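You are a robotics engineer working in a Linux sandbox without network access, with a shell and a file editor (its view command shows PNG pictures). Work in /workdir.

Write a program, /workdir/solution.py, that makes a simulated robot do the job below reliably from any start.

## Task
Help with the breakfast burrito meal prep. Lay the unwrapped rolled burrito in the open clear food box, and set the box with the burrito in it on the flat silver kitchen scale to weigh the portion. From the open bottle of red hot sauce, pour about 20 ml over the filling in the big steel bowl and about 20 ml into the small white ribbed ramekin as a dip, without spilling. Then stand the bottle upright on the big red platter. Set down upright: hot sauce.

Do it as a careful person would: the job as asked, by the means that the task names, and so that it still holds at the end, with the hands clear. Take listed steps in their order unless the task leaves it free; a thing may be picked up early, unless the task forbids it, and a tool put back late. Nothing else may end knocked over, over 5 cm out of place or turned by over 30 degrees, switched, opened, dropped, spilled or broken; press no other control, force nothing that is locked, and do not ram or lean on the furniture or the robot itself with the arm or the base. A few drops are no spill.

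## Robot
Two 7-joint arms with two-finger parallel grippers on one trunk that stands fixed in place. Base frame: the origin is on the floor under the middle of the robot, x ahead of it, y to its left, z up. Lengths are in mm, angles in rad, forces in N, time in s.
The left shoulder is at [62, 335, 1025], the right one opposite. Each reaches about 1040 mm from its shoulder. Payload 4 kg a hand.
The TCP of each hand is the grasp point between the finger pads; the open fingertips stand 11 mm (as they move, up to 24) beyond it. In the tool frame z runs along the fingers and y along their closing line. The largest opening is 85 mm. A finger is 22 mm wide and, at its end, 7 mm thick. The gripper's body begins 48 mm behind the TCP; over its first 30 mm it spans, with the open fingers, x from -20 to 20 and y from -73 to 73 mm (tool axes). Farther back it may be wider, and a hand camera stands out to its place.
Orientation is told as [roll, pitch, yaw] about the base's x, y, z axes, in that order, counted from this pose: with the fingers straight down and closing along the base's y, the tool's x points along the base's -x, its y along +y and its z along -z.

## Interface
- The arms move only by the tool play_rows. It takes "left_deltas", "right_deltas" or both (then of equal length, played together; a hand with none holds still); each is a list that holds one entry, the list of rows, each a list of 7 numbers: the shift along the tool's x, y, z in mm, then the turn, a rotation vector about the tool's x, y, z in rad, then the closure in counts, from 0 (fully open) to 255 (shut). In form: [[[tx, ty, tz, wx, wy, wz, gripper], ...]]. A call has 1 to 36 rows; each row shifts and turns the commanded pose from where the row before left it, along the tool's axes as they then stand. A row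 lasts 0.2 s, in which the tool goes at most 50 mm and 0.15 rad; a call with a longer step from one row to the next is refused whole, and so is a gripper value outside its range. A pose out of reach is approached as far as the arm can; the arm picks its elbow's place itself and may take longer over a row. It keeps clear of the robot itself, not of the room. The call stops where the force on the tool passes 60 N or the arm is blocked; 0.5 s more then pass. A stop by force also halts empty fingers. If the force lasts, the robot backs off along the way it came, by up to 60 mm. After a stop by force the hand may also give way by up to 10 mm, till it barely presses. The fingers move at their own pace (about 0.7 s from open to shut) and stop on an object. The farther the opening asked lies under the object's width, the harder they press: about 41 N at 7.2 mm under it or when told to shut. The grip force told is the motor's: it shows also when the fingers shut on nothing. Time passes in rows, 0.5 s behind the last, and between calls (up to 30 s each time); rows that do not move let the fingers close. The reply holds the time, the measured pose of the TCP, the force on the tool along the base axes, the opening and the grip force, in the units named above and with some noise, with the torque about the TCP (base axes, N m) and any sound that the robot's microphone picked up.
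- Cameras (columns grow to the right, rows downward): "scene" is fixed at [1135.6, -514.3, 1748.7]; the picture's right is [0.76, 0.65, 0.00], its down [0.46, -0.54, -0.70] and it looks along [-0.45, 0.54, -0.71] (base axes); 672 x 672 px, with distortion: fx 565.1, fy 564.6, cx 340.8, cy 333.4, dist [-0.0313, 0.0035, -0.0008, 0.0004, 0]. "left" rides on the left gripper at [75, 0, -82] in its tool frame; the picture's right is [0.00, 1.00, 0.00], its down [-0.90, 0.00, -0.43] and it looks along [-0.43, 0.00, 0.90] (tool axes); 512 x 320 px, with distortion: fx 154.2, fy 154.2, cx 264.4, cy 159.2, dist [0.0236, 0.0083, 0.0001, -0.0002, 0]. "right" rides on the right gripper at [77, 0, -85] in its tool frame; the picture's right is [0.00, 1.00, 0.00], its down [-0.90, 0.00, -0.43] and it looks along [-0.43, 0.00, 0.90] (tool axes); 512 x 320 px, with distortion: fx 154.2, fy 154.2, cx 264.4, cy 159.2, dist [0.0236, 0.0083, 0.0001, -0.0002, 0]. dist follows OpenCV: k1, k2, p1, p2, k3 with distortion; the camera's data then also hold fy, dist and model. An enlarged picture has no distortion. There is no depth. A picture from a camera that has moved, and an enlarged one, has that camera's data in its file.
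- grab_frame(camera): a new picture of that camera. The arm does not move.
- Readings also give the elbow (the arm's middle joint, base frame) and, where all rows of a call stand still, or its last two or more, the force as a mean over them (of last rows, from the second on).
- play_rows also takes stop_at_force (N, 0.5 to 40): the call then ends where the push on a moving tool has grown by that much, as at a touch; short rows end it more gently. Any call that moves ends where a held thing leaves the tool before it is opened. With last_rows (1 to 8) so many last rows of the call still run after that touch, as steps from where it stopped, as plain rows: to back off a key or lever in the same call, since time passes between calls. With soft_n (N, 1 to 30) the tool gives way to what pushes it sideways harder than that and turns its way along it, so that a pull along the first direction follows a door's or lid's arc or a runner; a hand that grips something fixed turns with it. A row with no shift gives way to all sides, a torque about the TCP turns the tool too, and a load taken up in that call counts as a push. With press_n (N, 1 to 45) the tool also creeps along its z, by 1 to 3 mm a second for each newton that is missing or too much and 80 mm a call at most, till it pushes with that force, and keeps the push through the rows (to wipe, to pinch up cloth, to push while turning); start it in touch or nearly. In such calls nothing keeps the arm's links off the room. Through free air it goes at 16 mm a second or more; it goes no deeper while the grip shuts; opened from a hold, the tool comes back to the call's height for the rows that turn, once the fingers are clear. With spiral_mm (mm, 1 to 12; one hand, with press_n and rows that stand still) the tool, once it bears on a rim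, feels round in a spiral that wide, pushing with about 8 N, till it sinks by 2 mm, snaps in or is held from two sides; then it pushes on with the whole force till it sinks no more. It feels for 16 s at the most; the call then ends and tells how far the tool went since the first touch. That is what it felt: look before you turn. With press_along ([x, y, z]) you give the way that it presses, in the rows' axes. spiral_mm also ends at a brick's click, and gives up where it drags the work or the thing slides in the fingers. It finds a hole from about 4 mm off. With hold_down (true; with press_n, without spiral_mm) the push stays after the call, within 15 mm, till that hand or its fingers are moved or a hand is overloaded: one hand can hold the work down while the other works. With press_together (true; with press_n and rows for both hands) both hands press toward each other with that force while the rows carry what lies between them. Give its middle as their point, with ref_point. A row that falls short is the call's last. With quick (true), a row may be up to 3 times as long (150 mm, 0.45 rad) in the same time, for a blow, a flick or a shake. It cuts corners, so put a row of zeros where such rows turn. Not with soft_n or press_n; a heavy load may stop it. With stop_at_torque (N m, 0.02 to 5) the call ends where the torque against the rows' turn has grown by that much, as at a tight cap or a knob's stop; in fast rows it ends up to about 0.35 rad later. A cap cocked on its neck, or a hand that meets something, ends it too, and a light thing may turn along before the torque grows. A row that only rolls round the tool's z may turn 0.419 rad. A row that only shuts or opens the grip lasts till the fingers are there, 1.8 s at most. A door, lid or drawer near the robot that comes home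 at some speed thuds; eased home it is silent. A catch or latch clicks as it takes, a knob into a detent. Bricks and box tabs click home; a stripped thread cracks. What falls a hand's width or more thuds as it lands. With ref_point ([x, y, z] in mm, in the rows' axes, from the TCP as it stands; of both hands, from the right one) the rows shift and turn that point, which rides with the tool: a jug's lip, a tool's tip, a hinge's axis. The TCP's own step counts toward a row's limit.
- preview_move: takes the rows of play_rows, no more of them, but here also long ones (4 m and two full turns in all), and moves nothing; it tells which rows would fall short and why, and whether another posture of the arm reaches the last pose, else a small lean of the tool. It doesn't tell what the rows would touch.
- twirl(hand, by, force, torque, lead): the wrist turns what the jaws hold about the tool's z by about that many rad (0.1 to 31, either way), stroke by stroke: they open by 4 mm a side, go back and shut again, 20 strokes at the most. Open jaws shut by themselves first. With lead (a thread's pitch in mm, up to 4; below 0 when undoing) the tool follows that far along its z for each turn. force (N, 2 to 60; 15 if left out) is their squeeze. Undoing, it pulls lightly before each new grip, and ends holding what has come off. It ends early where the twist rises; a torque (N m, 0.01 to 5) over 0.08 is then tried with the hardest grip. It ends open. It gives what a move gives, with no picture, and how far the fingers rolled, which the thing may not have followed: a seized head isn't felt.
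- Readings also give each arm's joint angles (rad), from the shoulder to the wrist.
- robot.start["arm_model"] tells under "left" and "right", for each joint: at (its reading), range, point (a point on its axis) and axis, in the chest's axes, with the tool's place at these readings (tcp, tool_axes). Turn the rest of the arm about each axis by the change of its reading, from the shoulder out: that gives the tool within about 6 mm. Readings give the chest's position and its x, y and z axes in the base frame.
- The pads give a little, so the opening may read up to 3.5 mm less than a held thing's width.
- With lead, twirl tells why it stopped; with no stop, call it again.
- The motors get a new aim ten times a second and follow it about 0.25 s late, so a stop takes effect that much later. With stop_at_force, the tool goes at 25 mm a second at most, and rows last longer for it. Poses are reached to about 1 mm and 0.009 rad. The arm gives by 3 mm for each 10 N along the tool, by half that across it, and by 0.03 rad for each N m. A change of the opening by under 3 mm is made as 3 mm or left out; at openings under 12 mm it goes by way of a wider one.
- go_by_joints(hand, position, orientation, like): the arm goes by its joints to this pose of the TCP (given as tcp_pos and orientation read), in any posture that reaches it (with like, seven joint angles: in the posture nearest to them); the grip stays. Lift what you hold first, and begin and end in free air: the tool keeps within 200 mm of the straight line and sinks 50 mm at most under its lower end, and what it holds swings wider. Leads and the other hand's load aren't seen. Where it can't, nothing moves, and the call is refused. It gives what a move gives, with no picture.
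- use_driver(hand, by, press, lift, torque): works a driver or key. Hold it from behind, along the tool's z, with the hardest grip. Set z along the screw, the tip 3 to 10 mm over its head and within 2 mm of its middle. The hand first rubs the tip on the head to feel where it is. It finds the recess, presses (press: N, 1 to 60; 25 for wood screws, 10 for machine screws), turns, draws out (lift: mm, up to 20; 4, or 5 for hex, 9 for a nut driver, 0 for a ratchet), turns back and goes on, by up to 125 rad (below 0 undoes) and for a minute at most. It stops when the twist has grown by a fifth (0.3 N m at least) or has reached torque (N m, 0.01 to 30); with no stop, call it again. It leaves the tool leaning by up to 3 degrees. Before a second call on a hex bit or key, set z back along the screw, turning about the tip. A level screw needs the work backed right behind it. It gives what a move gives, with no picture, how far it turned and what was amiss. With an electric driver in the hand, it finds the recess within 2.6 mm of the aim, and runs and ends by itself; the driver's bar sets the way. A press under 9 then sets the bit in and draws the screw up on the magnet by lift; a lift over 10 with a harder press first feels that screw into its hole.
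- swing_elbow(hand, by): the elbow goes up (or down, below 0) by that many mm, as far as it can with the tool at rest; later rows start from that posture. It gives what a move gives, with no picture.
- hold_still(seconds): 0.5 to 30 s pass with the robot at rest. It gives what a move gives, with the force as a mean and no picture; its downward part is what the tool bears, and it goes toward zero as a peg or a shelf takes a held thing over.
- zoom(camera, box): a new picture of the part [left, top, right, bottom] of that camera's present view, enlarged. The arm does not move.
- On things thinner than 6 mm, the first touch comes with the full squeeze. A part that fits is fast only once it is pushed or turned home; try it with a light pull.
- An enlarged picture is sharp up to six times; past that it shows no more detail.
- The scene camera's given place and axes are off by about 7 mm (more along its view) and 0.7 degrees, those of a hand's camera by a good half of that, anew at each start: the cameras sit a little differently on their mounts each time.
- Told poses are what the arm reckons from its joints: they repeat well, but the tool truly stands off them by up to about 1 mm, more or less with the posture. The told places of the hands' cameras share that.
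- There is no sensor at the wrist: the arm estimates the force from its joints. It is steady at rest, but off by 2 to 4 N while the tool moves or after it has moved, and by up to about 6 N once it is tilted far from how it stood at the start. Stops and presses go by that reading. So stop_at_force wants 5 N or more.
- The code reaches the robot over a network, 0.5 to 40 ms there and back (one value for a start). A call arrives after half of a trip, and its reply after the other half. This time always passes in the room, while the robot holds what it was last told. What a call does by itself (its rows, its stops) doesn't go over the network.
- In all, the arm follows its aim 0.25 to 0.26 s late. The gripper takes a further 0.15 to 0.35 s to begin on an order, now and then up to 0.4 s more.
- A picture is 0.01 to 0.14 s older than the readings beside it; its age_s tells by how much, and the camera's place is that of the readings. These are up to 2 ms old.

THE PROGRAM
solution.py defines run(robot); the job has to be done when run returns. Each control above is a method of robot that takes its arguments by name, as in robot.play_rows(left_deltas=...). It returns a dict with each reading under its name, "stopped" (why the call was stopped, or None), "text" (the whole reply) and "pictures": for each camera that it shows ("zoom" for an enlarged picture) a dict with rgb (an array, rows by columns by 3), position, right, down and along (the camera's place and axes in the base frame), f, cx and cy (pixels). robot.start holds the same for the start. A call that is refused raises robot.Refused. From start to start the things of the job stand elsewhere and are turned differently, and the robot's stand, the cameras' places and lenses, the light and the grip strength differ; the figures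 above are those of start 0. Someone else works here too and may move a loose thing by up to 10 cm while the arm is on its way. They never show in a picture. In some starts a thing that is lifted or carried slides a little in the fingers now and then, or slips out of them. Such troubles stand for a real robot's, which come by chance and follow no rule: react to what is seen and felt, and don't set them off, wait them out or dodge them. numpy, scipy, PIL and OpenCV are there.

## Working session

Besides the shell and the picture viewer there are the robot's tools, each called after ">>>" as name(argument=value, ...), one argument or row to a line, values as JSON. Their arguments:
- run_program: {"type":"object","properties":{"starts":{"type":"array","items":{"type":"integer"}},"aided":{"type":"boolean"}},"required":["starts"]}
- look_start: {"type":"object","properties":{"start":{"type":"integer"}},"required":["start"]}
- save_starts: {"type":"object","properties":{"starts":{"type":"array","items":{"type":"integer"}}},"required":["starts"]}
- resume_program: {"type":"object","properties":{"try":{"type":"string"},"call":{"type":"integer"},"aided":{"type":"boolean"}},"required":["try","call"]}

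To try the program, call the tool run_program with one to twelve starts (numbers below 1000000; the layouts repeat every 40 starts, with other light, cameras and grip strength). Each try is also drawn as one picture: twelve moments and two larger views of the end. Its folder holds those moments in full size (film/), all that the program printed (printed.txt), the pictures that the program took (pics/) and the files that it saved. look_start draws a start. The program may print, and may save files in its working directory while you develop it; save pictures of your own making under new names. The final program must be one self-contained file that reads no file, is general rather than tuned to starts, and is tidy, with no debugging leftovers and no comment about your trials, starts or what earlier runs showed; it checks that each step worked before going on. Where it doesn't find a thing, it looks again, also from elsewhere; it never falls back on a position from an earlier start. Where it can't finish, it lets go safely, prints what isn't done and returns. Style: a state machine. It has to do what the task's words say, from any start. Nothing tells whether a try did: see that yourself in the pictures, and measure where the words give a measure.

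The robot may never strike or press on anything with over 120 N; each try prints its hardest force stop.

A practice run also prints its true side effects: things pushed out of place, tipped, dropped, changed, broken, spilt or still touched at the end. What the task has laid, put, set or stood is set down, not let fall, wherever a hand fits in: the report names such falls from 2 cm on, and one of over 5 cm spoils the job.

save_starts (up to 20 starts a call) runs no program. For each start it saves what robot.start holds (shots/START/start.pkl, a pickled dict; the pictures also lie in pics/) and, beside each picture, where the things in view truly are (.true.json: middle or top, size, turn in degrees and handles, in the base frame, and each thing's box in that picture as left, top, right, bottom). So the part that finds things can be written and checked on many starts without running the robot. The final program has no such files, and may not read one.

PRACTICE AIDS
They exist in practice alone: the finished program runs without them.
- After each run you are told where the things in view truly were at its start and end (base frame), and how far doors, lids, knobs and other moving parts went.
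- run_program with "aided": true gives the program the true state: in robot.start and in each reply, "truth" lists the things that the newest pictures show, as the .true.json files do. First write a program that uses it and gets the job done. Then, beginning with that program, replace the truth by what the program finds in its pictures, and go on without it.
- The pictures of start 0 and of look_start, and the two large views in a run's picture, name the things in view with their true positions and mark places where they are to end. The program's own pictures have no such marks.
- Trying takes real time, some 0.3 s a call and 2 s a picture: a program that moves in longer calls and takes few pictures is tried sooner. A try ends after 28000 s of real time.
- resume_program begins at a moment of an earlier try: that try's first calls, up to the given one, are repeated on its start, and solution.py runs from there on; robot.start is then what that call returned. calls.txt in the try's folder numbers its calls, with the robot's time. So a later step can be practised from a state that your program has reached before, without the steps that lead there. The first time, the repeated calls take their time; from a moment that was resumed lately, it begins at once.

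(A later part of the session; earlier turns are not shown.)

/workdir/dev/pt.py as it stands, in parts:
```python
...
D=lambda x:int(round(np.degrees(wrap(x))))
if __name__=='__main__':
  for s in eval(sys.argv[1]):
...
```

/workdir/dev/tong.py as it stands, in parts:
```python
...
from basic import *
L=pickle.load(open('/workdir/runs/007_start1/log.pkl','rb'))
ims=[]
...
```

```bash
cd /workdir; cat src/d_job.py; cat dev/aid.py; cat build.sh
```

```text
# --------------------------------------------------------------------- the job

class Load(NamedTuple):
    """A thing in the hand: the grasp, and the place from which it was taken."""
    name: str
    grasp: Pose
    source: Place

    def pose_for(self, place):
        return self.grasp.carrying(self.source, place)

    def balls(self, opening):
        return np.vstack([hand_balls(opening), load_balls(self.name, self.grasp, self.source)])

    def point(self, height):
        """A point over the thing's foot, in tool axes."""
        return self.grasp.local(self.source.p + UP * height)


class State(Enum):
    SURVEY = auto()
    CHOOSE = auto()
    TAKE_BOX = auto()
    STAGE_BOX = auto()
    TAKE_BURRITO = auto()
    LAY_BURRITO = auto()
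    WEIGH_BOX = auto()
    TAKE_BOTTLE = auto()
    POUR = auto()
    STAND_BOTTLE = auto()
    INSPECT = auto()
    RECOVER = auto()
    FINISH = auto()


GOALS = {
    "boxed": "lay the burrito in the box",
    "weighed": "set the box on the scale",
    "bowl": "pour sauce over the filling",
    "ramekin": "pour sauce into the ramekin",
    "stood": "stand the bottle on the platter",
}
MOST_TROUBLES, MOST_VISITS = 12, 8
OVERVIEWS = [[(-110, -280), (-110, 280)], [(60, -200), (60, 200), (-200, 0)]]   # ahead and left of the platter


class Job:
    def __init__(self, robot):
        self.link = Link(robot)
        self.arms = [Arm(self.link, side) for side in SIDES]
        self.mounts = {arm: (self.link.picture(arm.side), arm.pose) for arm in self.arms}
        self.arm = self.arms[0]         # the one that works
        self.resting = set()
        self.layout = Layout()
        self.leads = {}                 # for each thing, other places where it may be
        self.load = None
        self.reached = set()            # goals, and "staged" once the box stands by the burrito
        self.to_keep = {}               # for each vessel, the ml to stay in the bottle after its portion
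        self.collar = None              # the bottle's collar in tool axes, as last seen

    def run(self):
        state, visits = State.SURVEY, Counter()
        while state is not State.FINISH:
            visits[state] += 1
            if state not in (State.CHOOSE, State.RECOVER) and visits[state] > MOST_VISITS:
                break
            try:
                state = getattr(self, state.name.lower())()
            except Trouble as trouble:
                print(f"{state.name}: {trouble}")
                state = State.RECOVER if visits[State.RECOVER] < MOST_TROUBLES else State.FINISH
        self.finish()

    # ---- moving

    def use(self, arm):
        """Work with this arm, the other being out of its way."""
        for other in self.arms:
            if other is not arm and other not in self.resting:
                self.travel(rest_pose(other), other)
                self.resting.add(other)
        self.resting.discard(arm)
        self.arm = arm

    def nearer_arm(self, point):
        return min(self.arms, key=lambda arm: flat_distance(arm.shoulder, point) - 350 * (arm is self.arm))

    def best_arm(self, plan, what):
        """The arm and the option that a plan rates best, the working arm being preferred."""
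        return cheapest(((cost + 1.5 * (arm is not self.arm), (arm, option))
                         for arm in self.arms for cost, option in plan(arm)), what)

    def travel(self, goal, arm=None):
        """Take the empty hand to a pose, over whatever stands between."""
        arm = arm or self.arm
        way = route(arm, goal, hand_balls(FULL_OPENING), self.layout.posts(floor=COUNTER + 70), 30)
        now, then = np.array(arm.reading("joint angles")), arm.joints(goal)
        if now[5] * then[5] > 0 and np.abs(now - then)[4:].max() < 2.0 and arm.can_follow(way):
            arm.glide(*way)
            return
        start, end = (arm.within_reach(Pose(at_height(pose.p, max(pose.p[2], 1200)), pose.R)) for pose in way[:2])
        if start.p[2] > arm.aim.p[2] + 5:
            arm.glide(start)
        arm.swing(end)
        arm.glide(way[1], goal)

    def carry(self, goal):
        """Take the load to a pose, low over whatever stands between."""
        balls = self.load.balls(self.arm.reading("width"))
        self.arm.glide(*route(self.arm, goal, balls, self.layout.posts(floor=COUNTER + 12), 14), step=25, turn=0.08)
        self.check_hold()

    def holding(self):
        width, force = self.arm.reading("width"), self.arm.reading("gripper_force")
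        least, most = {"box": (3, 16), "burrito": (24, 50), "bottle": (41, 49)}[self.load.name]
        return least < width < most and force > 1.5

    def check_hold(self):
        if not self.holding():
            raise Trouble(f"the {self.load.name} is not in the fingers")

    def lift(self, name, height):
        """Raise the thing that the fingers have closed on."""
        self.load = Load(name, self.arm.aim, self.layout.pop(name))
        self.check_hold()
        self.arm.glide(self.arm.aim.moved(UP * height), step=8)
        self.check_hold()

    def lower(self, place):
        """Bring the load down on a place, till it is felt to stand."""
        pose = self.load.pose_for(place)
        self.arm.glide(pose.moved(UP * 14), step=10)
        if self.arm.feel(pose.moved(UP * -1.5), step=3) > 14:
            raise Trouble(f"something is under the {self.load.name}")

    def release(self, place, opening, retreat):
        self.layout[self.load.name], self.load = place, None
        self.arm.grip(opening)
        self.arm.glide(*retreat(self.arm.aim), step=15)

    # ---- seeing

    def hand_view(self, points):
        """What the working hand's camera shows round the points."""
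        arm, (picture, pose) = self.arm, self.mounts[self.arm]
        view = View(self.link.picture(arm.side, Camera(picture, (pose, arm.pose)).box_round(points)))
        view.hide_gripper(arm.pose, arm.reading("width"))
        return view

    def survey_from(self, spots):
        """Look down from spots round the platter, and note where each thing seems to be."""
        views = [View(self.link.picture("scene"))]
        self.note_leads("platter", views + [View(picture) for picture, _ in self.mounts.values()])
        platter = self.leads["platter"][0].p
        for spot in spots:
            point = Place(platter, bearing(platter)).at([*spot, 0])
            self.use(min(self.arms, key=lambda arm: flat_distance(arm.shoulder, point)))
            self.travel(overview_pose(self.arm, point))
            ahead = Place(point, self.arm.azimuth_of(point))
            views.append(self.hand_view(ahead.at([(x, y, 0) for x in (-100, 650) for y in (-330, 330)])))
        return views

    def note_leads(self, name, views):
        centre, radius = (self.layout["platter"].p, 600) if name != "platter" else (np.array([650, 0, COUNTER]), 600)
        found = [pair for view in views
                 for pair in candidates(view, name, centre, radius, lambda points: self.layout.is_free(name, points))]
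        found.sort(key=lambda pair: -pair[0])
        self.leads[name] = [self.layout.settled(name, place) for _, place in found]

    def sight(self, name, guess=None, radius=120):
        """Look for the thing near where it should be, from where the hand is; tell if it is there."""
        place = guess or self.layout[name]
        reach = radius + max(abs(x) + size for x, size, _ in FOOTPRINTS[name][:3])
        top = max(trait.height for trait in MODELS[name].shape)
        view = self.hand_view(np.vstack([place.p + oblong((2 * reach,) * 2, reach, 60)[0] + UP * z for z in (0, top)]))
        score, found = fit(view, name, place, radius)
        if self.layout.settled(name, found).p[2] != place.p[2]:
            score, found = fit(view, name, self.layout.settled(name, found), 20)
        if score < MODELS[name].enough:
            return False
        if name == "bowl":
            found = Place(found.p, guess.yaw if self.load else spoon_bearing(view, found))
        self.layout[name] = found
        return True

    def guesses(self, name):
        """Places at which to look for the thing, each with a side from which to look."""
        if name in self.layout:
            place = self.layout[name]
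            yield from ((place, rad(swerve)) for swerve in (0, 45, -45))
        for spots in OVERVIEWS:
            self.note_leads(name, self.survey_from(spots))
            yield from ((place, 0) for place in self.leads[name][:3])

    def locate(self, name):
        """Find the thing from close by, with an empty hand."""
        for guess, swerve in self.guesses(name):
            self.use(self.nearer_arm(guess.p))
            self.arm.set_opening(FULL_OPENING)
            self.travel(look_pose(self.arm, guess.p, swerve))
            if self.sight(name, guess):
                return
        raise Trouble(f"the {name} was not found")

    def stays(self, name, distance=15.0, turn=rad(8)):
        """Look at the thing again; tell if it is still about where it was seen."""
        before = self.layout[name]
        if not self.sight(name, before):
            raise Trouble(f"the {name} is no longer in sight")
        after, period = self.layout[name], MODELS[name].period
        return flat_distance(before.p, after.p) < distance and (not period or abs(after.yaw - before.yaw) < turn)

    def approach(self, name, plan, opening, hover):
        """Bring a hand before the thing, following it if it is moved; give the pose that grips it."""
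        self.locate(name)
        for _ in range(4):
            before = self.layout[name]
            arm, grasp = self.best_arm(plan, f"grip the {name}")
            self.use(arm)
            arm.set_opening(opening)
            self.travel(hover(grasp))
            if self.stays(name):
                return grasp.carrying(before, self.layout[name])
        raise Trouble(f"the {name} does not stay in its place")

    def close_in(self, name, grasp, early=5.0):
        """Go the last of the way to a grasp, stopping at a touch."""
        self.arm.glide(grasp.back(45), step=15)
        if self.arm.feel(grasp) > early:
            self.arm.glide(self.arm.aim.back(45), step=15)
            raise Trouble(f"the fingers met something on the way to the {name}")

    # ---- the states

    def survey(self):
        views = self.survey_from(OVERVIEWS[0])
        for name in NAMES:
            self.note_leads(name, views)
            self.layout[name] = self.leads[name][0]
        self.layout["bowl"] = Place(self.layout["bowl"].p, spoon_bearing(
            min(views, key=lambda view: np.linalg.norm(view.position - self.layout["bowl"].p)), self.layout["bowl"]))
        return State.CHOOSE

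    def choose(self):
        if len(self.layout) < len(NAMES):
            return State.SURVEY
        if "boxed" not in self.reached:
            return State.TAKE_BURRITO if "staged" in self.reached else State.TAKE_BOX
        if "weighed" not in self.reached:
            return State.TAKE_BOX
        if self.vessels() or "stood" not in self.reached:
            return State.TAKE_BOTTLE
        return State.INSPECT

    def vessels(self):
        return [vessel for vessel in ("bowl", "ramekin") if vessel not in self.reached]

    def take_box(self):
        loaded = "boxed" in self.reached
        for name in ("scale",) if loaded else ("burrito", "platter"):
            self.locate(name)
        pinch = self.approach("box", lambda arm: plan_box_pinch(arm, self.layout, loaded),
                              LOADED_OPENING if loaded else BOX_OPENING, lambda pose: pose.back(75).moved(UP * 15))
        self.close_in("box", pinch)
        self.arm.grip(0)
        self.lift("box", 25)
        return State.WEIGH_BOX if loaded else State.STAGE_BOX

    def set_box(self, place, opening):
        self.lower(place)
        self.release(place, opening, lambda pose: [pose.back(75).moved(UP * 15)])
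        if not self.stays("box", 25, rad(15)):
            raise Trouble("the box is not where it was set down")

    def stage_box(self):
        place = cheapest(plan_stage(self.arm, self.layout, *self.load[1:]), "set the box by the burrito")
        self.carry(self.load.pose_for(place).moved(UP * 36))
        self.set_box(place, BOX_OPENING)
        self.reached.add("staged")
        return State.CHOOSE

    def take_burrito(self):
        grasp = self.approach("burrito", lambda arm: plan_burrito_grasp(arm, self.layout),
                              BURRITO_OPENING, lambda pose: pose.back(80))
        self.close_in("burrito", grasp, early=10)
        for width in np.arange(44.4, 26, -3.2):
            self.arm.grip(width)
            if self.arm.reading("gripper_force") > 3.3:
                break
        self.lift("burrito", 30)
        return State.LAY_BURRITO

    def lay_burrito(self):
        for _ in range(4):
            poses = list(laying_poses(self.load.grasp, self.layout["box"]))
            pose = cheapest(((self.arm.strain(pose) + np.linalg.norm(turn_between(self.arm.aim.R, pose.R)), pose)
                             for pose in poses), "reach into the box")
            before = self.layout["box"]
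            self.carry(pose.moved(UP * 68))
            if self.stays("box"):
                break
        else:
            raise Trouble("the box does not stay in its place")
        box = self.layout["box"]
        pose = pose.carrying(before, box)
        self.arm.glide(pose.moved(UP * 55), step=10)
        if self.arm.feel(pose, force=6) > 10:
            self.arm.glide(pose.moved(UP * 68), step=10)
            raise Trouble("the burrito met something on its way into the box")
        width = FULL_OPENING * (1 - self.arm.closure / 255)
        self.release(box, width + 6.4, lambda pose: [pose.moved(UP * 45), pose.moved(UP * 110)])
        if not (self.sight("box") and self.sight("burrito") and self.layout.boxed()):
            raise Trouble("the burrito is not seen in the box")
        self.reached.add("boxed")
        return State.CHOOSE

    def weigh_box(self):
        self.layout.pop("burrito", None)
        for _ in range(4):
            before = self.layout["scale"]
            place = cheapest(plan_weighing(self.arm, self.layout, *self.load[1:]), "reach the scale")
            self.carry(self.load.pose_for(place).moved(UP * 30))
            if self.stays("scale"):
                break
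        else:
            raise Trouble("the scale does not stay in its place")
        place = Place(self.layout.pan(), place.yaw + self.layout["scale"].yaw - before.yaw)
        self.layout["burrito"] = place
        self.set_box(place, LOADED_OPENING)
        self.reached.add("weighed")
        return State.CHOOSE

    def take_bottle(self):
        for vessel in self.vessels()[::-1]:
            self.locate(vessel)
        pours = {arm: [min((cost for cost, _ in plan_pour(arm, self.layout, vessel)), default=np.inf)
                       for vessel in self.vessels()] for arm in self.arms}

        def plan(arm):
            later = sum(pours[arm][:1]) + min(6, sum(pours[arm][1:]))
            return ((cost + later, grasp) for cost, grasp in plan_bottle_grasp(arm, self.layout, self.layout["bottle"].p))

        grasp = self.approach("bottle", plan, FULL_OPENING, lambda pose: pose.back(75).moved(UP * 100))
        self.arm.glide(grasp.back(70), step=20)
        foot = self.layout["bottle"].p
        collar = self.neck(foot, UP).collar
        if collar is None or flat_distance(collar, foot) > 20:
            raise Trouble("the bottle is not before the fingers")
        self.layout["bottle"] = Place(at_height(collar, foot[2]))
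        self.close_in("bottle", grasp.moved(self.layout["bottle"].p - foot))
        self.arm.grip(0)
        self.reached.discard("stood")
        self.collar = None
        self.lift("bottle", 20)
        self.watch_bottle()
        return State.POUR if self.vessels() else State.STAND_BOTTLE

    def neck(self, foot, axis):
        heights = np.array([[105], [200]])
        across = self.arm.pose.R[:, 1]
        return Neck(self.hand_view(np.vstack([foot + heights * axis + side * 25 * across for side in (1, -1)])), foot, axis)

    def bottle_axis(self):
        return self.arm.pose.R @ (self.load.point(1) - self.load.point(0))

    def tilt(self):
        return np.degrees(np.arccos(self.bottle_axis()[2]))

    def watch_bottle(self):
        """Look at the bottle in the hand."""
        self.check_hold()
        pose = self.arm.pose
        neck = self.neck(pose.at(self.load.point(0)), self.bottle_axis())
        if neck.collar is None:
            raise Trouble("the bottle's neck is not in sight")
        self.collar = pose.local(neck.collar)
        return neck

    def reach_vessel(self, vessel):
        """Bring the bottle, half tipped, over the vessel; give the way to pour, or None if there is none."""
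        for _ in range(4):
            mouth, before = self.load.point(BOTTLE_HEIGHT), self.layout[vessel]
            balls, posts = self.load.balls(2 * BOTTLE_RADIUS), self.layout.posts(floor=COUNTER + 12)
            for _, pour in sorted(plan_pour(self.arm, self.layout, vessel), key=lambda pair: pair[0])[:40]:
                way = pour.way(self.arm, mouth, (0, 15, 30, 45, 60, 75, 90, 99))
                lead = route(self.arm, way[0], balls, posts, 14)
                if self.arm.can_follow(lead + way[1:]):
                    break
            else:
                return None
            self.arm.glide(*lead, *way[1:4], step=25, turn=0.08)
            self.watch_bottle()
            if self.stays(vessel, 15 if vessel == "ramekin" else 25):
                return pour._replace(spot=pour.spot + self.layout[vessel].p - before.p)
            self.arm.glide(*way[2::-1], step=25, turn=0.08)
        raise Trouble(f"the {vessel} does not stay in its place")

    def tip(self, pour, *tilts):
        self.arm.glide(*pour.way(self.arm, self.load.point(BOTTLE_HEIGHT), tilts), step=25, turn=0.07)

    def gauge(self, pour):
        """Tip the bottle till the sauce creeps into its neck; give the tilt at which it does."""
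        self.tip(pour, 60, 72)
        asked, last = 72.0, None
        while asked < 103:
            gap, tilt = self.watch_bottle().sauce_gap(), self.tilt()
            if gap <= TONGUE_GAP:
                if last is None:
                    raise Trouble("the sauce cannot be made out in the bottle's neck")
                return np.interp(TONGUE_GAP, (max(gap, 12), last[0]), (tilt, last[1]))
            last = gap, tilt
            asked += np.interp(gap, (30, 34, 39, 43, 48), (0.45, 0.7, 1.4, 2.2, 4))
            self.tip(pour, asked)
        raise Trouble("no sauce comes into the bottle's neck")

    def hold_tilt(self, pour, tilt):
        """Hold the bottle at a measured tilt till it has stopped running."""
        asked = tilt - 0.4
        for _ in range(5):
            self.tip(pour, asked)
            if abs(self.tilt() - tilt) < 0.15:
                break
            asked += 0.8 * (tilt - self.tilt())
        if self.watch_bottle().sauce_gap() > TONGUE_GAP:
            raise Trouble("the sauce does not run")
        self.link.wait(9)

    def pour(self):
        vessel = self.vessels()[0]
        pour = self.reach_vessel(vessel)
        if pour is None:
            return State.STAND_BOTTLE
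        try:
            first = self.gauge(pour)
            self.to_keep.setdefault(vessel, np.interp(first, TONGUE_TILT, TONGUE_ML) - PORTION)
            self.hold_tilt(pour, np.interp(self.to_keep[vessel], KEPT_ML[::-1], KEPT_TILT[::-1]))
            self.tip(pour, np.interp(self.to_keep[vessel] + PORTION, TONGUE_ML[::-1], TONGUE_TILT[::-1]))
            self.link.wait(3)
            if self.watch_bottle().sauce_gap() < 32:
                raise Trouble("the sauce in the bottle has not gone down by a portion")
            self.reached.add(vessel)
        finally:
            if self.holding():
                self.tip(pour, *[tilt for tilt in (75, 60, 45, 30, 15) if tilt < self.tilt()], 0)
        return State.POUR if self.vessels() else State.STAND_BOTTLE

    def stand_bottle(self):
        foot = at_height(self.layout["platter"].p, PLATTER_FLOOR)
        turn = bearing(self.arm.aim.R[:, 2])
        grasp = cheapest(((cost + 0.5 * wrap(bearing(pose.R[:, 2]) - turn) ** 2, pose)
                          for cost, pose in plan_bottle_grasp(self.arm, self.layout, foot)), "reach the platter")
        place = Place(foot, bearing(grasp.R[:, 2]) - bearing(self.load.grasp.R[:, 2]) + self.load.source.yaw)
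        self.carry(self.load.pose_for(place).moved(UP * 40))
        self.watch_bottle()
        self.lower(place)
        self.release(Place(foot), FULL_OPENING, lambda pose: [pose.back(70)])
        collar = self.neck(foot, UP).collar
        self.arm.glide(self.arm.aim.back(5).moved(UP * 100), step=20)
        if collar is None or np.linalg.norm(collar - foot - UP * COLLAR_HEIGHT) > 25:
            raise Trouble("the bottle is not seen standing where it was set down")
        self.reached.add("stood")
        return State.CHOOSE

    def inspect(self):
        """See that all is still as it was left."""
        for name in ("bottle", "platter", "scale", "box"):
            self.locate(name)
        self.sight("burrito", self.layout["box"])
        facts = {"boxed": self.layout.boxed(),
                 "weighed": flat_distance(self.layout["box"].p, self.layout.pan()) < 35,
                 "stood": flat_distance(self.layout["bottle"].p, self.layout["platter"].p) < 90}
        self.reached -= {goal for goal, holds in facts.items() if not holds}
        return State.FINISH if all(facts.values()) else State.CHOOSE

    def recover(self):
        """Get the hand empty and clear, so that the step can be begun again."""
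        self.let_go()
        return State.CHOOSE

    def let_go(self):
        if self.load is None:
            return
        name, source = self.load.name, self.load.source
        if self.holding():
            self.carry(self.load.grasp.moved(UP * 30))
            self.lower(source)
            place = source
        else:
            place = self.layout.settled(name, Place(self.arm.pose.at(self.load.point(0)), source.yaw))
        opening = {"box": BOX_OPENING, "burrito": BURRITO_OPENING, "bottle": FULL_OPENING}[name]
        self.release(place, opening, lambda pose: [pose.back(75)])

    def finish(self):
        try:
            self.let_go()
            self.travel(rest_pose(self.arm))
        except Trouble as trouble:
            print(f"FINISH: {trouble}")
        left = [text for goal, text in GOALS.items() if goal not in self.reached]
        print("Not done: " + "; ".join(left) if left else "The job is done.")


def run(robot):
    Job(robot).run()


# ===== development harness: truth beside vision, logging =====
import pickle, time
np.set_printoptions(precision=1,suppress=True,linewidth=170)
TN={'platter':'red platter','bowl':'steel mixing bowl','scale':'kitchen scale','ramekin':'ramekin','box':'food box','burrito':'rolled burrito','bottle':'hot sauce bottle'}
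LOG=[]; TRUTH={}; JOB=[None]
def absorb(r):
    for t in r.get('truth') or []:
        TRUTH[t['name']+('_top' if 'top' in t else '')]=t
def true_place(n):
    k=TN[n]; a=rad(TRUTH['steel mixing bowl']['yaw']-180)
    if n=='platter':
        t=TRUTH['red platter_top']; return Place(at_height(np.array(t['top'])+20*heading(rad(t['yaw']-90)),910.))
    if n=='scale':
        t=TRUTH['kitchen scale pan_top']; y=rad(t['yaw']+90); return Place(at_height(np.array(t['top'])-18*heading(y),910.),y)
    t=TRUTH[k]
    if n=='burrito':
        c=np.array(t['corners']); e=[c[1]-c[0]+c[2]-c[3],c[2]-c[1]+c[3]-c[0]]; e=max(e,key=np.linalg.norm)
        return Place(at_height(t['centre'],t['centre'][2]-18),bearing(e))
    return Place(at_height(t['centre'],t['foot_top_z'][0]),{'bowl':a+rad(-158),'box':rad(t['yaw'])}.get(n,0.))
def keep(pic,tag,**k):
    j=JOB[0]; d=dict(pic); d.update(tag=tag,truth=dict(TRUTH),read={a:b for a,b in j.link.readings.items() if a not in('pictures','text','arm_model','truth')},side=j.arm.side,load=j.load and j.load.name,**k); LOG.append(d)
_act=Link.act
def act(self,control,**a):
    s=_act(self,control,**a); absorb(self.readings); r=self.readings
    if s or 'sound' in r['text'] or 'heard' in r['text']: print('   STOP/SOUND t%.1f'%r['time'],s,[l for l in r['text'].split('\n') if 'sound' in l or 'heard' in l])
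    if control=='go_by_joints': print('   joints t%.1f'%r['time'],a['hand'],np.array(a['position']))
    return s
Link.act=act
LAST=[None]
def picture(self,camera,box=None):
    r=self.robot.grab_frame(camera=camera) if box is None else self.robot.zoom(camera=camera,box=[int(e) for e in box])
    absorb(r); LAST[0]=r['pictures'][camera if box is None else 'zoom']; return LAST[0]
Link.picture=picture
def err(n,pl):
    t=true_place(n); per=MODELS[n].period or (2*np.pi if n=='bowl' else 0)
    return pl.p-t.p,(np.degrees(wrap(pl.yaw-t.yaw,per)) if per else 0)
USE_TRUTH=True
_fit=fit; FIT=[None]
def fit(*a):
    FIT[0]=_fit(*a); return FIT[0]
_sight=Job.sight
def sight(self,name,guess=None,radius=120):
    g=guess or self.layout[name]; ok=_sight(self,name,guess,radius); keep(LAST[0],'sight',name=name,guess=(g.p,g.yaw))
    sc,pl=FIT[0]
    if not TRUTH: print('   sight t%.1f %s %s score %.2f'%(self.link.readings['time'],name,ok,sc),pl.p,'%.1f'%np.degrees(pl.yaw)); return ok
    if ok: pl=self.layout[name]
    e,y=err(name,pl); print('   sight t%.1f %s %s score %.2f err'%(self.link.readings['time'],name,ok,sc),e,'%.1f'%y)
    if USE_TRUTH:
        t=self.layout.settled(name,true_place(name)); per=MODELS[name].period
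        self.layout[name]=Place(t.p,g.yaw+wrap(t.yaw-g.yaw,np.pi) if per else t.yaw); return True
    return ok
Job.sight=sight
_nl=Job.note_leads
def note_leads(self,name,views):
    if name=='bowl':
        for v in views: keep(v.lens,'survey')
    if USE_TRUTH: self.leads[name]=[self.layout.settled(name,true_place(name))]; return
    _nl(self,name,views)
    if TRUTH: print('   lead',name,*err(name,self.leads[name][0]))
Job.note_leads=note_leads
_neck=Job.neck
def neck(self,foot,axis):
    n=_neck(self,foot,axis); keep(LAST[0],'neck',foot=foot,axis=axis); p=self.arm.pose; t=TRUTH.get('hot sauce bottle')
    print('   neck t%.1f tilt %.2f'%(self.link.readings['time'],np.degrees(np.arccos(axis[2]))),'None' if n.collar is None else '%s level %.1f gap %.1f'%(p.local(n.collar),n.level,n.sauce_gap()),'w',self.arm.reading('width'),('true %s tilt %s'%(p.local(np.array(t['centre'])),t['tilt']) if t else ''))
    return n
Job.neck=neck
def wrap_state(nm):
    f=getattr(Job,nm)
    def g(self):
        print('%s t%.1f real %.0f'%(nm.upper(),self.link.readings['time'],time.time()-T0),self.arm.side,np.round(self.arm.reading('joint angles'),2).tolist()); return f(self)
    setattr(Job,nm,g)
for s_ in State:
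    if s_ is not State.CHOOSE: wrap_state(s_.name.lower())
T0=time.time()
def run(robot):
    absorb(robot.start); JOB[0]=j=Job(robot)
    try: j.run()
    finally: pickle.dump(LOG,open('log.pkl','wb'))
#!/bin/sh
cd /workdir; cat src/a_base.py src/b_vision.py src/c_plan.py src/d_job.py "$@" > solution.py; python -c "exec(open('solution.py').read())" && wc -l solution.py
```

```bash
cd /workdir; cat runs/012_start4/printed.txt | cut -c1-220 | head -190; ls runs/012_start4
```

```text
SURVEY t0.0 real 2 left [0.6, -0.02, 0.12, 1.3, 0.0, 1.85, 2.66]
   joints t9.3 left [ 289.4  657.7 1230. ]
SURVEY: the right arm fell short of its aim
RECOVER t11.1 real 17 right [0.65, 0.27, -0.02, 0.82, 0.0, 2.05, 2.47]
SURVEY t11.1 real 17 right [0.65, 0.27, -0.02, 0.82, 0.0, 2.05, 2.47]
SURVEY: the right arm fell short of its aim
RECOVER t12.1 real 20 right [0.55, 0.26, -0.19, 0.81, 0.05, 2.05, 2.43]
SURVEY t12.1 real 20 right [0.55, 0.26, -0.19, 0.81, 0.05, 2.05, 2.43]
SURVEY: the right arm fell short of its aim
RECOVER t13.0 real 23 right [0.64, 0.26, -0.03, 0.81, 0.0, 2.06, 2.47]
SURVEY t13.0 real 23 right [0.64, 0.26, -0.03, 0.81, 0.0, 2.06, 2.47]
SURVEY: the right arm fell short of its aim
RECOVER t13.8 real 25 right [0.65, 0.25, -0.03, 0.81, 0.01, 2.05, 2.47]
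SURVEY t13.8 real 25 right [0.65, 0.25, -0.03, 0.81, 0.01, 2.05, 2.47]
SURVEY: the right arm fell short of its aim
RECOVER t14.6 real 28 right [0.57, 0.25, -0.15, 0.79, 0.04, 2.06, 2.44]
SURVEY t14.6 real 28 right [0.57, 0.25, -0.15, 0.79, 0.04, 2.06, 2.44]
   joints t23.2 right [ 530.2 -281.7 1290.1]
TAKE_BOX t32.1 real 55 left [-0.31, 0.08, -0.46, 1.14, 0.06, 1.42, -0.03]
   sight t35.3 burrito False score 0.83 err [-1.  6.  0.] 2.0
   sight t37.8 platter True score 0.92 err [4. 2. 0.] 0.0
   sight t41.2 box True score 0.61 err [4. 2. 0.] 1.0
   sight t44.8 box True score 0.55 err [3. 1. 0.] 0.0
STAGE_BOX t53.2 real 89 left [-0.02, 0.83, -0.06, 0.89, 0.39, 0.99, -0.95]
   sight t65.1 box True score 0.83 err [1.2 2.1 0. ] 1.0
TAKE_BURRITO t65.1 real 117 left [0.25, 0.33, -0.35, 1.6, 0.42, 0.76, -0.83]
   sight t68.1 burrito False score 0.83 err [-1.  6.  0.] 2.0
   sight t71.9 burrito False score 0.86 err [1. 3. 0.] 1.0
LAY_BURRITO t82.0 real 171 left [0.06, 0.97, -0.6, 0.74, 0.27, 1.15, 0.52]
   sight t85.1 box True score 0.37 err [-21.   6.   0.] 14.0
   sight t94.1 box True score 0.82 err [ 7. -2.  0.] 1.0
   sight t94.1 burrito False score 0.57 err [  0. -13.  -1.] 1.0
TAKE_BOX t94.1 real 224 left [0.06, 0.83, -0.82, 0.8, 0.22, 1.42, 0.94]
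   sight t99.7 scale True score 0.91 err [2. 4. 0.] 1.0
   sight t104.0 box True score 0.74 err [6. 5. 0.] 0.0
   sight t108.2 box True score 0.70 err [ 2. -3.  0.] 0.0
WEIGH_BOX t116.5 real 278 left [0.03, 0.84, -1.11, 1.15, 0.72, 1.3, 0.59]
   sight t121.8 scale True score 0.81 err [1. 2. 0.] 0.0
   sight t130.3 box True score 0.60 err [5. 7. 0.] -1.0
TAKE_BOTTLE t130.3 real 316 left [-0.14, 0.6, -0.69, 1.09, 0.56, 1.44, -0.46]
   sight t133.8 ramekin True score 0.91 err [-1.  3.  0.] 0.0
   sight t135.9 bowl True score 0.79 err [6. 5. 0.] 4.0
   sight t139.4 bottle True score 0.71 err [-8. 96.  4.] 0.0
   joints t145.1 left [ 628.1 -201.5 1200. ]
   sight t146.6 bottle False score 0.29 err [23. 88.  4.] 0.0
   neck t148.9 tilt 0.00 [81.8 -1.1 60.1] level 164.2 gap 69.0 w 85.1 true [10.6  0.8 66.4] tilt 0
   neck t157.5 tilt 0.28 [ 77.7  -1.9 -31.4] level 160.5 gap 65.2 w 45.2 true [  7.2  -0.1 -15.2] tilt 0
POUR t157.5 real 372 left [0.75, 0.88, 0.0, 1.39, 0.0, -0.44, 0.0]
   neck t164.8 tilt 44.75 [ 76.4  -0.7 -30. ] level 159.0 gap 63.8 w 44.6 true [  7.2   0.2 -16.3] tilt 45
   sight t164.8 bowl True score 0.64 err [13. 11.  0.] 0.0
   neck t167.4 tilt 72.10 [ 76.7  -1.6 -32.7] level 159.2 gap 64.0 w 44.6 true [  7.    0.6 -16. ] tilt 72
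   neck t168.6 tilt 76.01 [ 76.4  -1.5 -32.3] level 159.0 gap 63.8 w 44.6 true [  6.9   0.  -16.2] tilt 76
   neck t169.9 tilt 80.14 [ 76.4  -2.2 -33.1] level 159.0 gap 63.8 w 44.6 true [  6.7   0.4 -16.8] tilt 80
   neck t171.1 tilt 84.13 [ 76.4  -2.  -32.6] level 159.0 gap 63.8 w 44.6 true [  7.7   0.5 -16. ] tilt 84
   neck t172.3 tilt 87.85 [ 76.4  -2.  -32.2] level 159.0 gap 63.8 w 44.6 true [  6.9   0.1 -16.6] tilt 88
   neck t173.4 tilt 92.02 [ 76.8  -2.2 -32.3] level 159.5 gap 64.2 w 44.6 true [  7.4  -0.1 -16.5] tilt 92
   neck t174.7 tilt 95.83 [ 77.8  -1.9 -32.6] level 160.8 gap 65.5 w 44.6 true [  7.5   0.3 -15.9] tilt 96
   neck t175.8 tilt 100.02 [ 78.   -2.2 -32.6] level 161.0 gap 65.8 w 44.6 true [  7.2  -0.1 -16.2] tilt 100
POUR: no sauce comes into the bottle's neck
RECOVER t183.2 real 598 left [0.13, 1.13, -0.7, 0.53, 0.27, 0.28, 0.37]
TAKE_BOTTLE t195.3 real 630 left [0.74, 0.76, -0.01, 1.69, -0.0, -0.61, 0.01]
   joints t201.7 left [ 808.2  113.4 1200. ]
   sight t203.0 ramekin True score 0.91 err [-2.  3.  0.] 0.0
   sight t205.3 bowl True score 0.78 err [5. 5. 0.] 6.0
   sight t209.0 bottle False score 0.22 err [13.1 92.9  4. ] 0.0
   joints t214.5 left [ 628.9 -197.7 1200. ]
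   sight t216.2 bottle False score 0.29 err [22. 85.  4.] 0.0
   neck t218.5 tilt 0.00 [81.9 -3.5 61.6] level 164.8 gap 69.5 w 85.1 true [10.1 -1.2 67.6] tilt 0
   neck t226.6 tilt 0.41 [ 77.5  -1.8 -29.8] level 160.2 gap 65.0 w 44.6 true [  7.7   0.2 -14.9] tilt 0
POUR t226.6 real 688 left [0.73, 0.88, -0.02, 1.4, 0.01, -0.46, 0.01]
   neck t234.0 tilt 44.74 [ 76.   -1.2 -28.6] level 158.5 gap 63.2 w 43.6 true [  6.5  -0.4 -15.1] tilt 45
   sight t234.0 bowl True score 0.65 err [11. 11.  0.] 0.0
   neck t236.7 tilt 72.10 [ 76.   -2.5 -31. ] level 158.5 gap 63.2 w 43.6 true [  7.   -0.3 -15.2] tilt 72
   neck t237.9 tilt 75.71 [ 76.3  -1.7 -33.6] level 158.8 gap 63.5 w 43.6 true [  6.7  -0.1 -15.8] tilt 76
   neck t239.1 tilt 79.94 [ 76.2  -2.7 -31. ] level 158.8 gap 63.5 w 43.6 true [  6.5   0.4 -15.5] tilt 80
   neck t240.3 tilt 83.64 [ 76.4  -2.5 -31.1] level 159.0 gap 63.8 w 43.6 true [  7.4  -0.2 -15.4] tilt 84
   neck t241.5 tilt 88.02 [ 76.  -3. -31.] level 158.5 gap 63.2 w 43.6 true [  7.    0.1 -15.2] tilt 88
   neck t242.7 tilt 91.63 [ 76.   -2.5 -31. ] level 158.5 gap 63.2 w 43.6 true [  7.2   0.4 -15.5] tilt 92
   neck t243.9 tilt 95.62 [ 76.   -2.5 -31. ] level 158.5 gap 63.2 w 43.6 true [  6.8  -0.4 -15.4] tilt 96
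   neck t245.1 tilt 99.88 [ 76.2  -2.5 -31.1] level 158.8 gap 63.5 w 43.6 true [  6.6  -0.1 -15.6] tilt 100
POUR: no sauce comes into the bottle's neck
RECOVER t252.5 real 853 left [0.13, 1.14, -0.73, 0.52, 0.32, 0.3, 0.35]
TAKE_BOTTLE t264.6 real 883 left [0.74, 0.76, 0.0, 1.7, 0.02, -0.62, -0.01]
   joints t271.0 left [ 808.2  113.4 1200. ]
   sight t272.3 ramekin True score 0.92 err [-1.  3.  0.] 0.0
   sight t274.4 bowl True score 0.78 err [5. 4. 0.] 6.0
   sight t277.9 bottle False score 0.22 err [ 9.6 94.3  4. ] 0.0
   joints t283.3 left [ 632.7 -196.9 1200. ]
   sight t285.0 bottle False score 0.29 err [23. 86.  4.] 0.0
   neck t287.2 tilt 0.00 [81.7 -2.  59.7] level 164.8 gap 69.5 w 85.1 true [10.  -0.5 65.9] tilt 0
   neck t295.4 tilt 0.20 [ 77.1  -2.2 -31.4] level 159.8 gap 64.5 w 43.9 true [  7.5  -0.7 -15.4] tilt 0
POUR t295.4 real 949 left [0.72, 0.88, -0.02, 1.39, 0.01, -0.44, 0.01]
   STOP/SOUND t297.2 stopped in row 5 (left hand): the held thing left the tool; the commanded pose is now the measured one []
POUR: the left arm stopped: stopped in row 5 (left hand): the held thing left the tool; the commanded pose is now the measured one
RECOVER t297.2 real 954 left [0.72, 0.76, -0.02, 1.32, 0.01, -0.24, 0.01]
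TAKE_BOTTLE t300.9 real 963 left [0.72, 0.58, -0.03, 1.58, 0.0, -0.34, 0.01]
   joints t306.9 left [ 808.2  113.4 1200. ]
   sight t308.2 ramekin True score 0.91 err [-1.  3.  0.] 0.0
   sight t311.1 bowl True score 0.79 err [5. 5. 0.] 6.0
   sight t315.5 bottle False score 0.50 err [  6.3 101.7   4. ] 0.0
   joints t321.7 left [ 635.5 -196.1 1200. ]
   sight t323.2 bottle False score 0.29 err [21. 86.  4.] 0.0
   neck t325.5 tilt 0.00 [82.9 -2.6 59.3] level 165.0 gap 69.8 w 85.1 true [11.  -0.8 67.6] tilt 0
   neck t333.2 tilt 0.27 [ 77.9  -2.1 -29.1] level 160.8 gap 65.5 w 43.9 true [  8.2  -0.4 -11.9] tilt 0
POUR t333.2 real 1024 left [0.72, 0.88, -0.02, 1.39, 0.02, -0.44, -0.0]
   neck t340.2 tilt 45.06 [ 78.   -2.1 -26. ] level 160.8 gap 65.5 w 43.6 true [  8.2  -0.2 -12.9] tilt 45
   sight t340.2 bowl True score 0.68 err [ 9. 11.  0.] 0.0
   neck t342.8 tilt 72.08 [ 77.9  -2.9 -28.6] level 160.8 gap 65.5 w 43.6 true [  8.7   0.3 -12.9] tilt 72
   neck t344.2 tilt 76.09 [ 77.2  -3.3 -28.9] level 160.0 gap 64.8 w 43.6 true [  7.8  -0.6 -12.1] tilt 76
   neck t345.4 tilt 80.00 [ 77.6  -2.9 -28.6] level 160.5 gap 65.2 w 43.6 true [  7.8  -0.3 -12.6] tilt 80
   neck t346.6 tilt 83.75 [ 77.7  -3.4 -28.6] level 160.5 gap 65.2 w 43.6 true [  8.5  -0.5 -12.7] tilt 84
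   neck t347.8 tilt 87.83 [ 77.7  -3.3 -29. ] level 160.5 gap 65.2 w 43.6 true [  8.2  -0.5 -13.2] tilt 87
   neck t348.9 tilt 92.02 [ 77.4  -2.9 -28.5] level 160.2 gap 65.0 w 43.6 true [  8.5  -0.5 -12.4] tilt 92
   neck t350.1 tilt 96.02 [ 77.4  -2.9 -28.5] level 160.2 gap 65.0 w 43.6 true [  7.9   0.3 -12.4] tilt 96
   neck t351.5 tilt 100.08 [ 77.2  -3.1 -29.4] level 160.0 gap 64.8 w 43.6 true [  7.8  -0.1 -13. ] tilt 100
POUR: no sauce comes into the bottle's neck
RECOVER t358.8 real 1144 left [0.14, 1.14, -0.7, 0.51, 0.26, 0.31, 0.38]
TAKE_BOTTLE t370.3 real 1172 left [0.72, 0.76, -0.02, 1.69, 0.01, -0.61, 0.0]
   joints t376.6 left [ 808.2  113.4 1200. ]
   sight t378.0 ramekin True score 0.91 err [-2.  3.  0.] 0.0
   sight t380.2 bowl True score 0.78 err [6. 4. 0.] 6.0
   sight t383.8 bottle True score 0.53 err [ 11.4 108.1   4. ] 0.0
   joints t389.2 left [ 637.4 -195.3 1200. ]
   sight t390.8 bottle False score 0.29 err [21. 87.  4.] 0.0
   neck t393.1 tilt 0.00 [81.9 -2.2 61. ] level 164.0 gap 68.8 w 85.1 true [11.  -0.3 67.3] tilt 0
   neck t401.0 tilt 0.00 [ 78.9  -2.4 -30.6] level 162.0 gap 66.8 w 43.6 true [  8.5   0.2 -14.5] tilt 0
POUR t401.0 real 1234 left [0.73, 0.88, -0.0, 1.39, 0.01, -0.44, -0.01]
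   neck t408.2 tilt 45.23 [ 79.   -1.7 -27.7] level 162.0 gap 66.8 w 43.6 true [  9.1  -0.1 -14.9] tilt 45
   sight t408.2 bowl True score 0.67 err [10. 11.  0.] 0.0
   neck t411.1 tilt 71.80 [ 78.7  -3.  -30.1] level 161.8 gap 66.5 w 43.6 true [  8.9  -0.4 -14.3] tilt 72
   neck t412.3 tilt 76.08 [ 78.9  -2.9 -31. ] level 162.0 gap 66.8 w 43.6 true [  8.7  -0.3 -15. ] tilt 76
   neck t413.6 tilt 79.67 [ 78.6  -2.2 -32.5] level 161.8 gap 66.5 w 43.6 true [  8.4   0.5 -14.7] tilt 80
   neck t414.9 tilt 83.81 [ 78.7  -3.1 -30.5] level 161.8 gap 66.5 w 43.6 true [  9.2  -0.3 -14.6] tilt 84
   neck t416.1 tilt 88.13 None w 43.6 true [  9.4  -0.3 -18.4] tilt 87
POUR: the bottle's neck is not in sight
RECOVER t421.7 real 1302 left [0.14, 1.14, -0.71, 0.51, 0.27, 0.3, 0.38]
TAKE_BOTTLE t433.9 real 1332 left [0.74, 0.76, 0.0, 1.68, 0.02, -0.61, -0.02]
   joints t441.2 left [ 808.2  113.4 1200. ]
   sight t442.5 ramekin True score 0.91 err [-1.  3.  0.] 0.0
   sight t445.4 bowl True score 0.79 err [6. 5. 0.] 6.0
   sight t448.9 bottle True score 0.60 err [ 10.4 108.2   4. ] 0.0
   joints t454.4 left [ 640.3 -195.4 1200. ]
   sight t455.9 bottle False score 0.29 err [21. 88.  4.] 0.0
   neck t458.2 tilt 0.00 [82.9 -1.7 60.7] level 164.5 gap 69.2 w 85.1 true [11.4 -0.2 67.3] tilt 0
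   neck t466.1 tilt 0.06 [ 77.7  -2.4 -30.6] level 160.5 gap 65.2 w 43.9 true [  8.   -0.2 -14.2] tilt 0
POUR t466.1 real 1397 left [0.73, 0.89, 0.0, 1.38, 0.01, -0.43, -0.01]
   neck t473.6 tilt 44.91 [ 77.5  -2.2 -28.5] level 160.2 gap 65.0 w 43.9 true [  7.9   0.2 -13.8] tilt 45
   sight t473.6 bowl True score 0.67 err [10. 11.  0.] 0.0
   neck t476.2 tilt 71.97 [ 77.4  -2.8 -31. ] level 160.2 gap 65.0 w 43.9 true [  7.7   0.7 -14.6] tilt 72
   neck t477.4 tilt 75.62 [ 77.2  -3.1 -31.4] level 160.0 gap 64.8 w 43.9 true [  8.1   0.1 -14.8] tilt 75
   neck t478.6 tilt 79.92 [ 77.2  -2.8 -31.4] level 160.0 gap 64.8 w 43.9 true [  8.1  -0.1 -14.3] tilt 79
   neck t479.8 tilt 83.78 [ 77.4  -3.2 -31. ] level 160.2 gap 65.0 w 43.9 true [  7.8  -0.  -15. ] tilt 83
   neck t481.0 tilt 87.95 [ 77.4  -2.8 -31. ] level 160.2 gap 65.0 w 43.9 true [  7.5   0.7 -14.6] tilt 87
   neck t482.2 tilt 91.82 [ 77.2  -3.  -31. ] level 160.0 gap 64.8 w 43.9 true [  8.2   0.3 -14.8] tilt 91
   neck t483.4 tilt 95.76 [ 76.9  -3.4 -30.5] level 159.8 gap 64.5 w 43.9 true [  7.4   0.1 -14.5] tilt 95
   neck t484.6 tilt 99.64 [ 77.4  -3.5 -31. ] level 160.2 gap 65.0 w 43.9 true [  8.4   0.1 -15.2] tilt 99
POUR: no sauce comes into the bottle's neck
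RECOVER t492.7 real 1518 left [0.14, 1.14, -0.7, 0.52, 0.26, 0.3, 0.37]
TAKE_BOTTLE t504.4 real 1549 left [0.73, 0.77, 0.0, 1.67, 0.01, -0.61, -0.01]
   joints t510.7 left [ 808.2  113.4 1200. ]
   sight t512.8 ramekin True score 0.91 err [-1.  3.  0.] 0.0
   sight t514.9 bowl True score 0.78 err [2. 4. 0.] 6.0
   sight t518.0 bottle True score 0.52 err [  9.  101.8   4. ] 0.0
   joints t523.4 left [ 640.2 -193.5 1200. ]
   sight t525.0 bottle False score 0.30 err [21. 87.  4.] 0.0
   neck t528.0 tilt 0.00 [81.  -1.4 59.3] level 164.5 gap 69.2 w 85.1 true [ 9.8 -0.1 67.3] tilt 0
   neck t535.9 tilt 0.12 [ 77.8  -1.8 -29. ] level 160.5 gap 65.2 w 43.6 true [  7.6  -0.6 -13. ] tilt 0
POUR t535.9 real 1618 left [0.73, 0.88, -0.0, 1.39, -0.01, -0.43, 0.01]
   neck t542.9 tilt 44.91 [ 77.3  -1.4 -25.8] level 160.0 gap 64.8 w 43.6 true [  7.9   0.3 -12.3] tilt 45
   sight t542.9 bowl True score 0.69 err [ 9. 12.  0.] 0.0
   neck t545.5 tilt 72.05 [ 77.2  -2.6 -29.3] level 160.0 gap 64.8 w 43.6 true [  7.3  -0.3 -12.8] tilt 72
   neck t546.9 tilt 75.79 [ 77.5  -2.9 -29.4] level 160.2 gap 65.0 w 43.6 true [  8.   -0.5 -13.6] tilt 76
   neck t548.1 tilt 79.97 [ 77.2  -2.9 -29.3] level 160.0 gap 64.8 w 43.6 true [  8.1   0.2 -13.3] tilt 80
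   neck t549.3 tilt 83.81 [ 77.2  -2.8 -28.9] level 160.0 gap 64.8 w 43.6 true [  8.1  -0.4 -13. ] tilt 84
   neck t550.5 tilt 87.99 [ 77.2  -2.8 -28.9] level 160.0 gap 64.8 w 43.6 true [  7.5   0.1 -13.6] tilt 88
   neck t551.7 tilt 91.74 [ 77.3  -3.1 -29.3] level 160.0 gap 64.8 w 43.6 true [  7.8  -0.4 -12.9] tilt 92
   neck t552.9 tilt 95.66 [ 77.   -3.  -28.8] level 159.8 gap 64.5 w 43.6 true [  7.6  -0.6 -13. ] tilt 96
   neck t554.1 tilt 99.71 [ 77.   -3.3 -28.8] level 159.8 gap 64.5 w 43.6 true [  7.9  -0.5 -13.3] tilt 100
POUR: no sauce comes into the bottle's neck
RECOVER t561.6 real 1743 left [0.14, 1.13, -0.68, 0.54, 0.25, 0.28, 0.36]
TAKE_BOTTLE t573.3 real 1772 left [0.72, 0.77, -0.01, 1.68, -0.01, -0.62, 0.01]
   joints t579.8 left [ 808.2  113.4 1200. ]
   sight t581.1 ramekin True score 0.92 err [-2.  3.  0.] 0.0
   sight t583.3 bowl True score 0.79 err [6. 4. 0.] 6.0
   sight t586.5 bottle True score 0.72 err [-2.  89.7  4. ] 0.0
   joints t591.9 left [ 639.1 -189.6 1200. ]
   sight t593.4 bottle False score 0.30 err [22. 85.  4.] 0.0
   neck t595.7 tilt 0.00 [83.  -0.7 60.8] level 164.5 gap 69.2 w 85.1 true [11.5  0.8 67.3] tilt 0
   neck t604.3 tilt 0.33 [ 78.7  -1.7 -30.5] level 161.8 gap 66.5 w 43.6 true [  9.   -0.3 -14.2] tilt 0
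POUR t604.3 real 1838 left [0.72, 0.88, -0.02, 1.4, 0.01, -0.44, -0.0]
calls.txt
film
film.png
log.pkl
pics
printed.txt
solution.py
```

View /workdir/runs/012_start4/film.png

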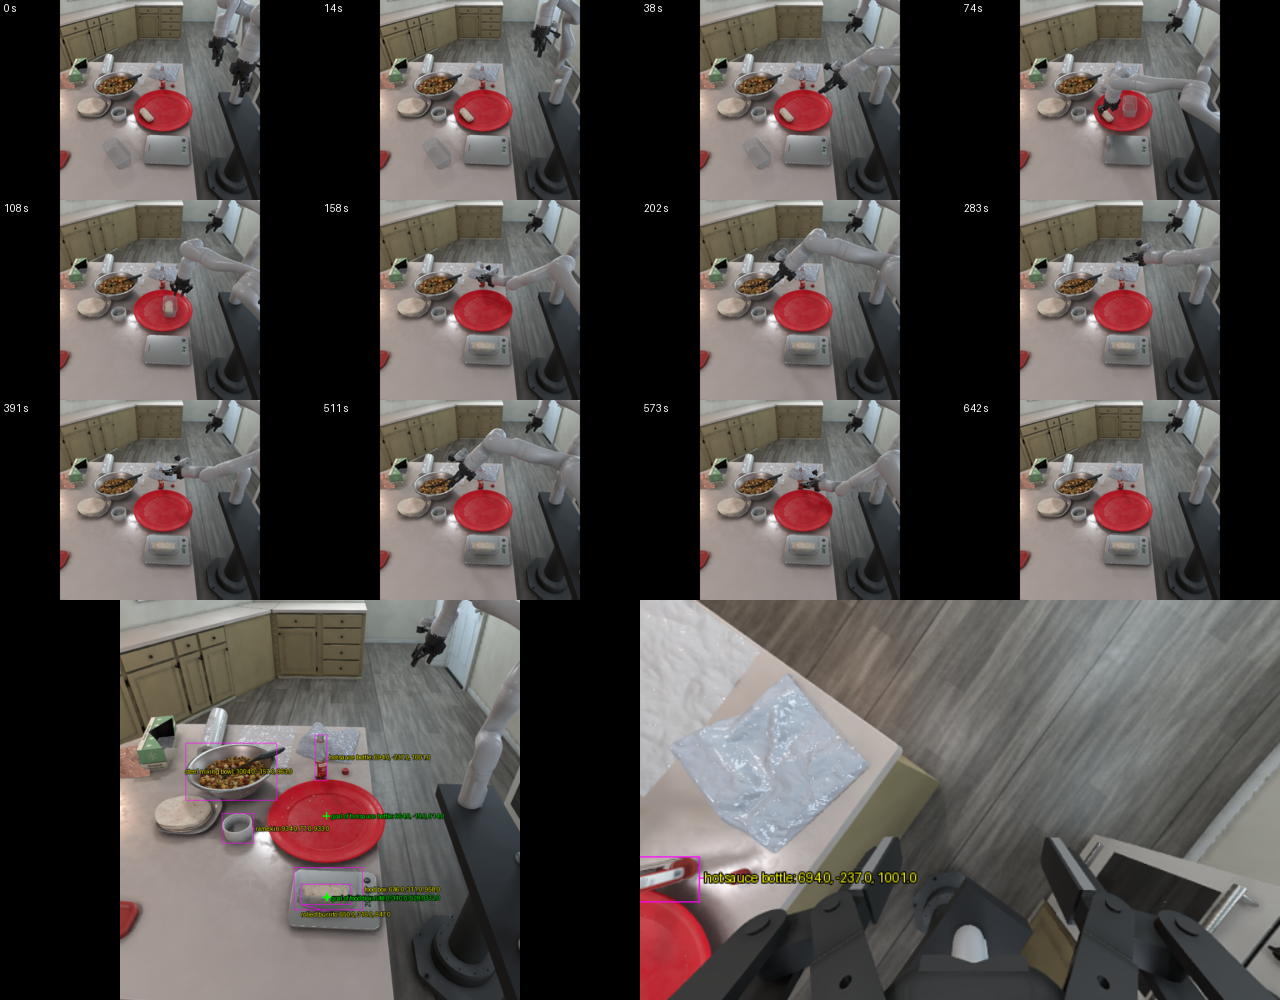

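```bash
cd /workdir; cat dev/common.py; cat > dev/lg.py <<'E'
import pickle,sys,numpy as np,cv2
sys.path.insert(0,'/workdir/dev')
from PIL import Image
def load(run): 
    import glob
    return pickle.load(open(glob.glob(f'/workdir/runs/{run}*')[0]+'/log.pkl','rb'))
def mont(ims,cols,W=None,labels=None):
    out=[]
    for i,a in enumerate(ims):
        a=np.clip(np.asarray(a),0,255).astype(np.uint8)
        if a.ndim==2: a=np.dstack([a]*3)
        if W: a=cv2.resize(a,(W,int(W*a.shape[0]/a.shape[1])),interpolation=cv2.INTER_AREA)
        a=np.ascontiguousarray(a)
        if labels: cv2.putText(a,str(labels[i]),(3,14),0,0.45,(0,0,0),3); cv2.putText(a,str(labels[i]),(3,14),0,0.45,(255,255,0),1)
        out.append(a)
    h=max(a.shape[0] for a in out); w=max(a.shape[1] for a in out)
    M=np.zeros((h*((len(out)+cols-1)//cols),w*cols,3),np.uint8)
    for i,a in enumerate(out): M[i//cols*h:i//cols*h+a.shape[0],i%cols*w:i%cols*w+a.shape[1]]=a
    return M
def save(M,name): Image.fromarray(M).save('/workdir/tmp/'+name+'.png')
if __name__=='__main__':
    L=load(sys.argv[1]); tag=sys.argv[2]; sel=eval('np.s_['+sys.argv[3]+']'); cols=int(sys.argv[4]); W=int(sys.argv[5])
    L=[d for d in L if d['tag']==tag or d.get('name')==tag]
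    L=L[sel] if isinstance(sel,slice) else [L[i] for i in sel]
    save(mont([d['rgb'] for d in L],cols,W,['%s t%.0f'%(d.get('name',''),d['read']['time']) for d in L]),'m')
E
mkdir -p tmp; python dev/lg.py 012 neck 0:12 3 480
```

```text
import pickle, json, numpy as np, cv2
def load(s):
    st=pickle.load(open(f'/workdir/shots/{s}/start.pkl','rb'))
    tr={}
    for c in ['scene','left','right']:
        for t in json.load(open(f'/workdir/shots/{s}/pics/000_{c}.true.json'))['things']:
            k=t['name']+('_top' if 'top' in t else '')
            tr.setdefault(k,t)
    return st,tr
def save(n,rgb): cv2.imwrite('/workdir/v/'+n,np.ascontiguousarray(rgb[...,::-1]))
def mont(ims,cols):
    h=max(i.shape[0] for i in ims); w=max(i.shape[1] for i in ims)
    rows=(len(ims)+cols-1)//cols
    o=np.zeros((rows*h,cols*w,3),np.uint8)
    for k,i in enumerate(ims):
        if i.ndim==2: i=np.dstack([i]*3)
        o[k//cols*h:k//cols*h+i.shape[0],k%cols*w:k%cols*w+i.shape[1]]=i
    return o
_load=load
def load(s):
    st,tr=_load(s)
    if 'red platter' not in tr:
        t=tr['red platter_top']; a=np.radians(t['yaw']-90)
        tr['red platter']={'centre':[t['top'][0]+20*np.cos(a),t['top'][1]+20*np.sin(a),922],'yaw':t['yaw']}
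    return st,tr
_load2=load
def load(s):
    st,tr=_load2(s)
    if 'kitchen scale' not in tr:
        t=tr['kitchen scale pan_top']; a=np.radians(t['yaw']-90)
        tr['kitchen scale']={'centre':[t['top'][0]+18*np.cos(a),t['top'][1]+18*np.sin(a),919],'yaw':t['yaw']}
    return st,tr
```

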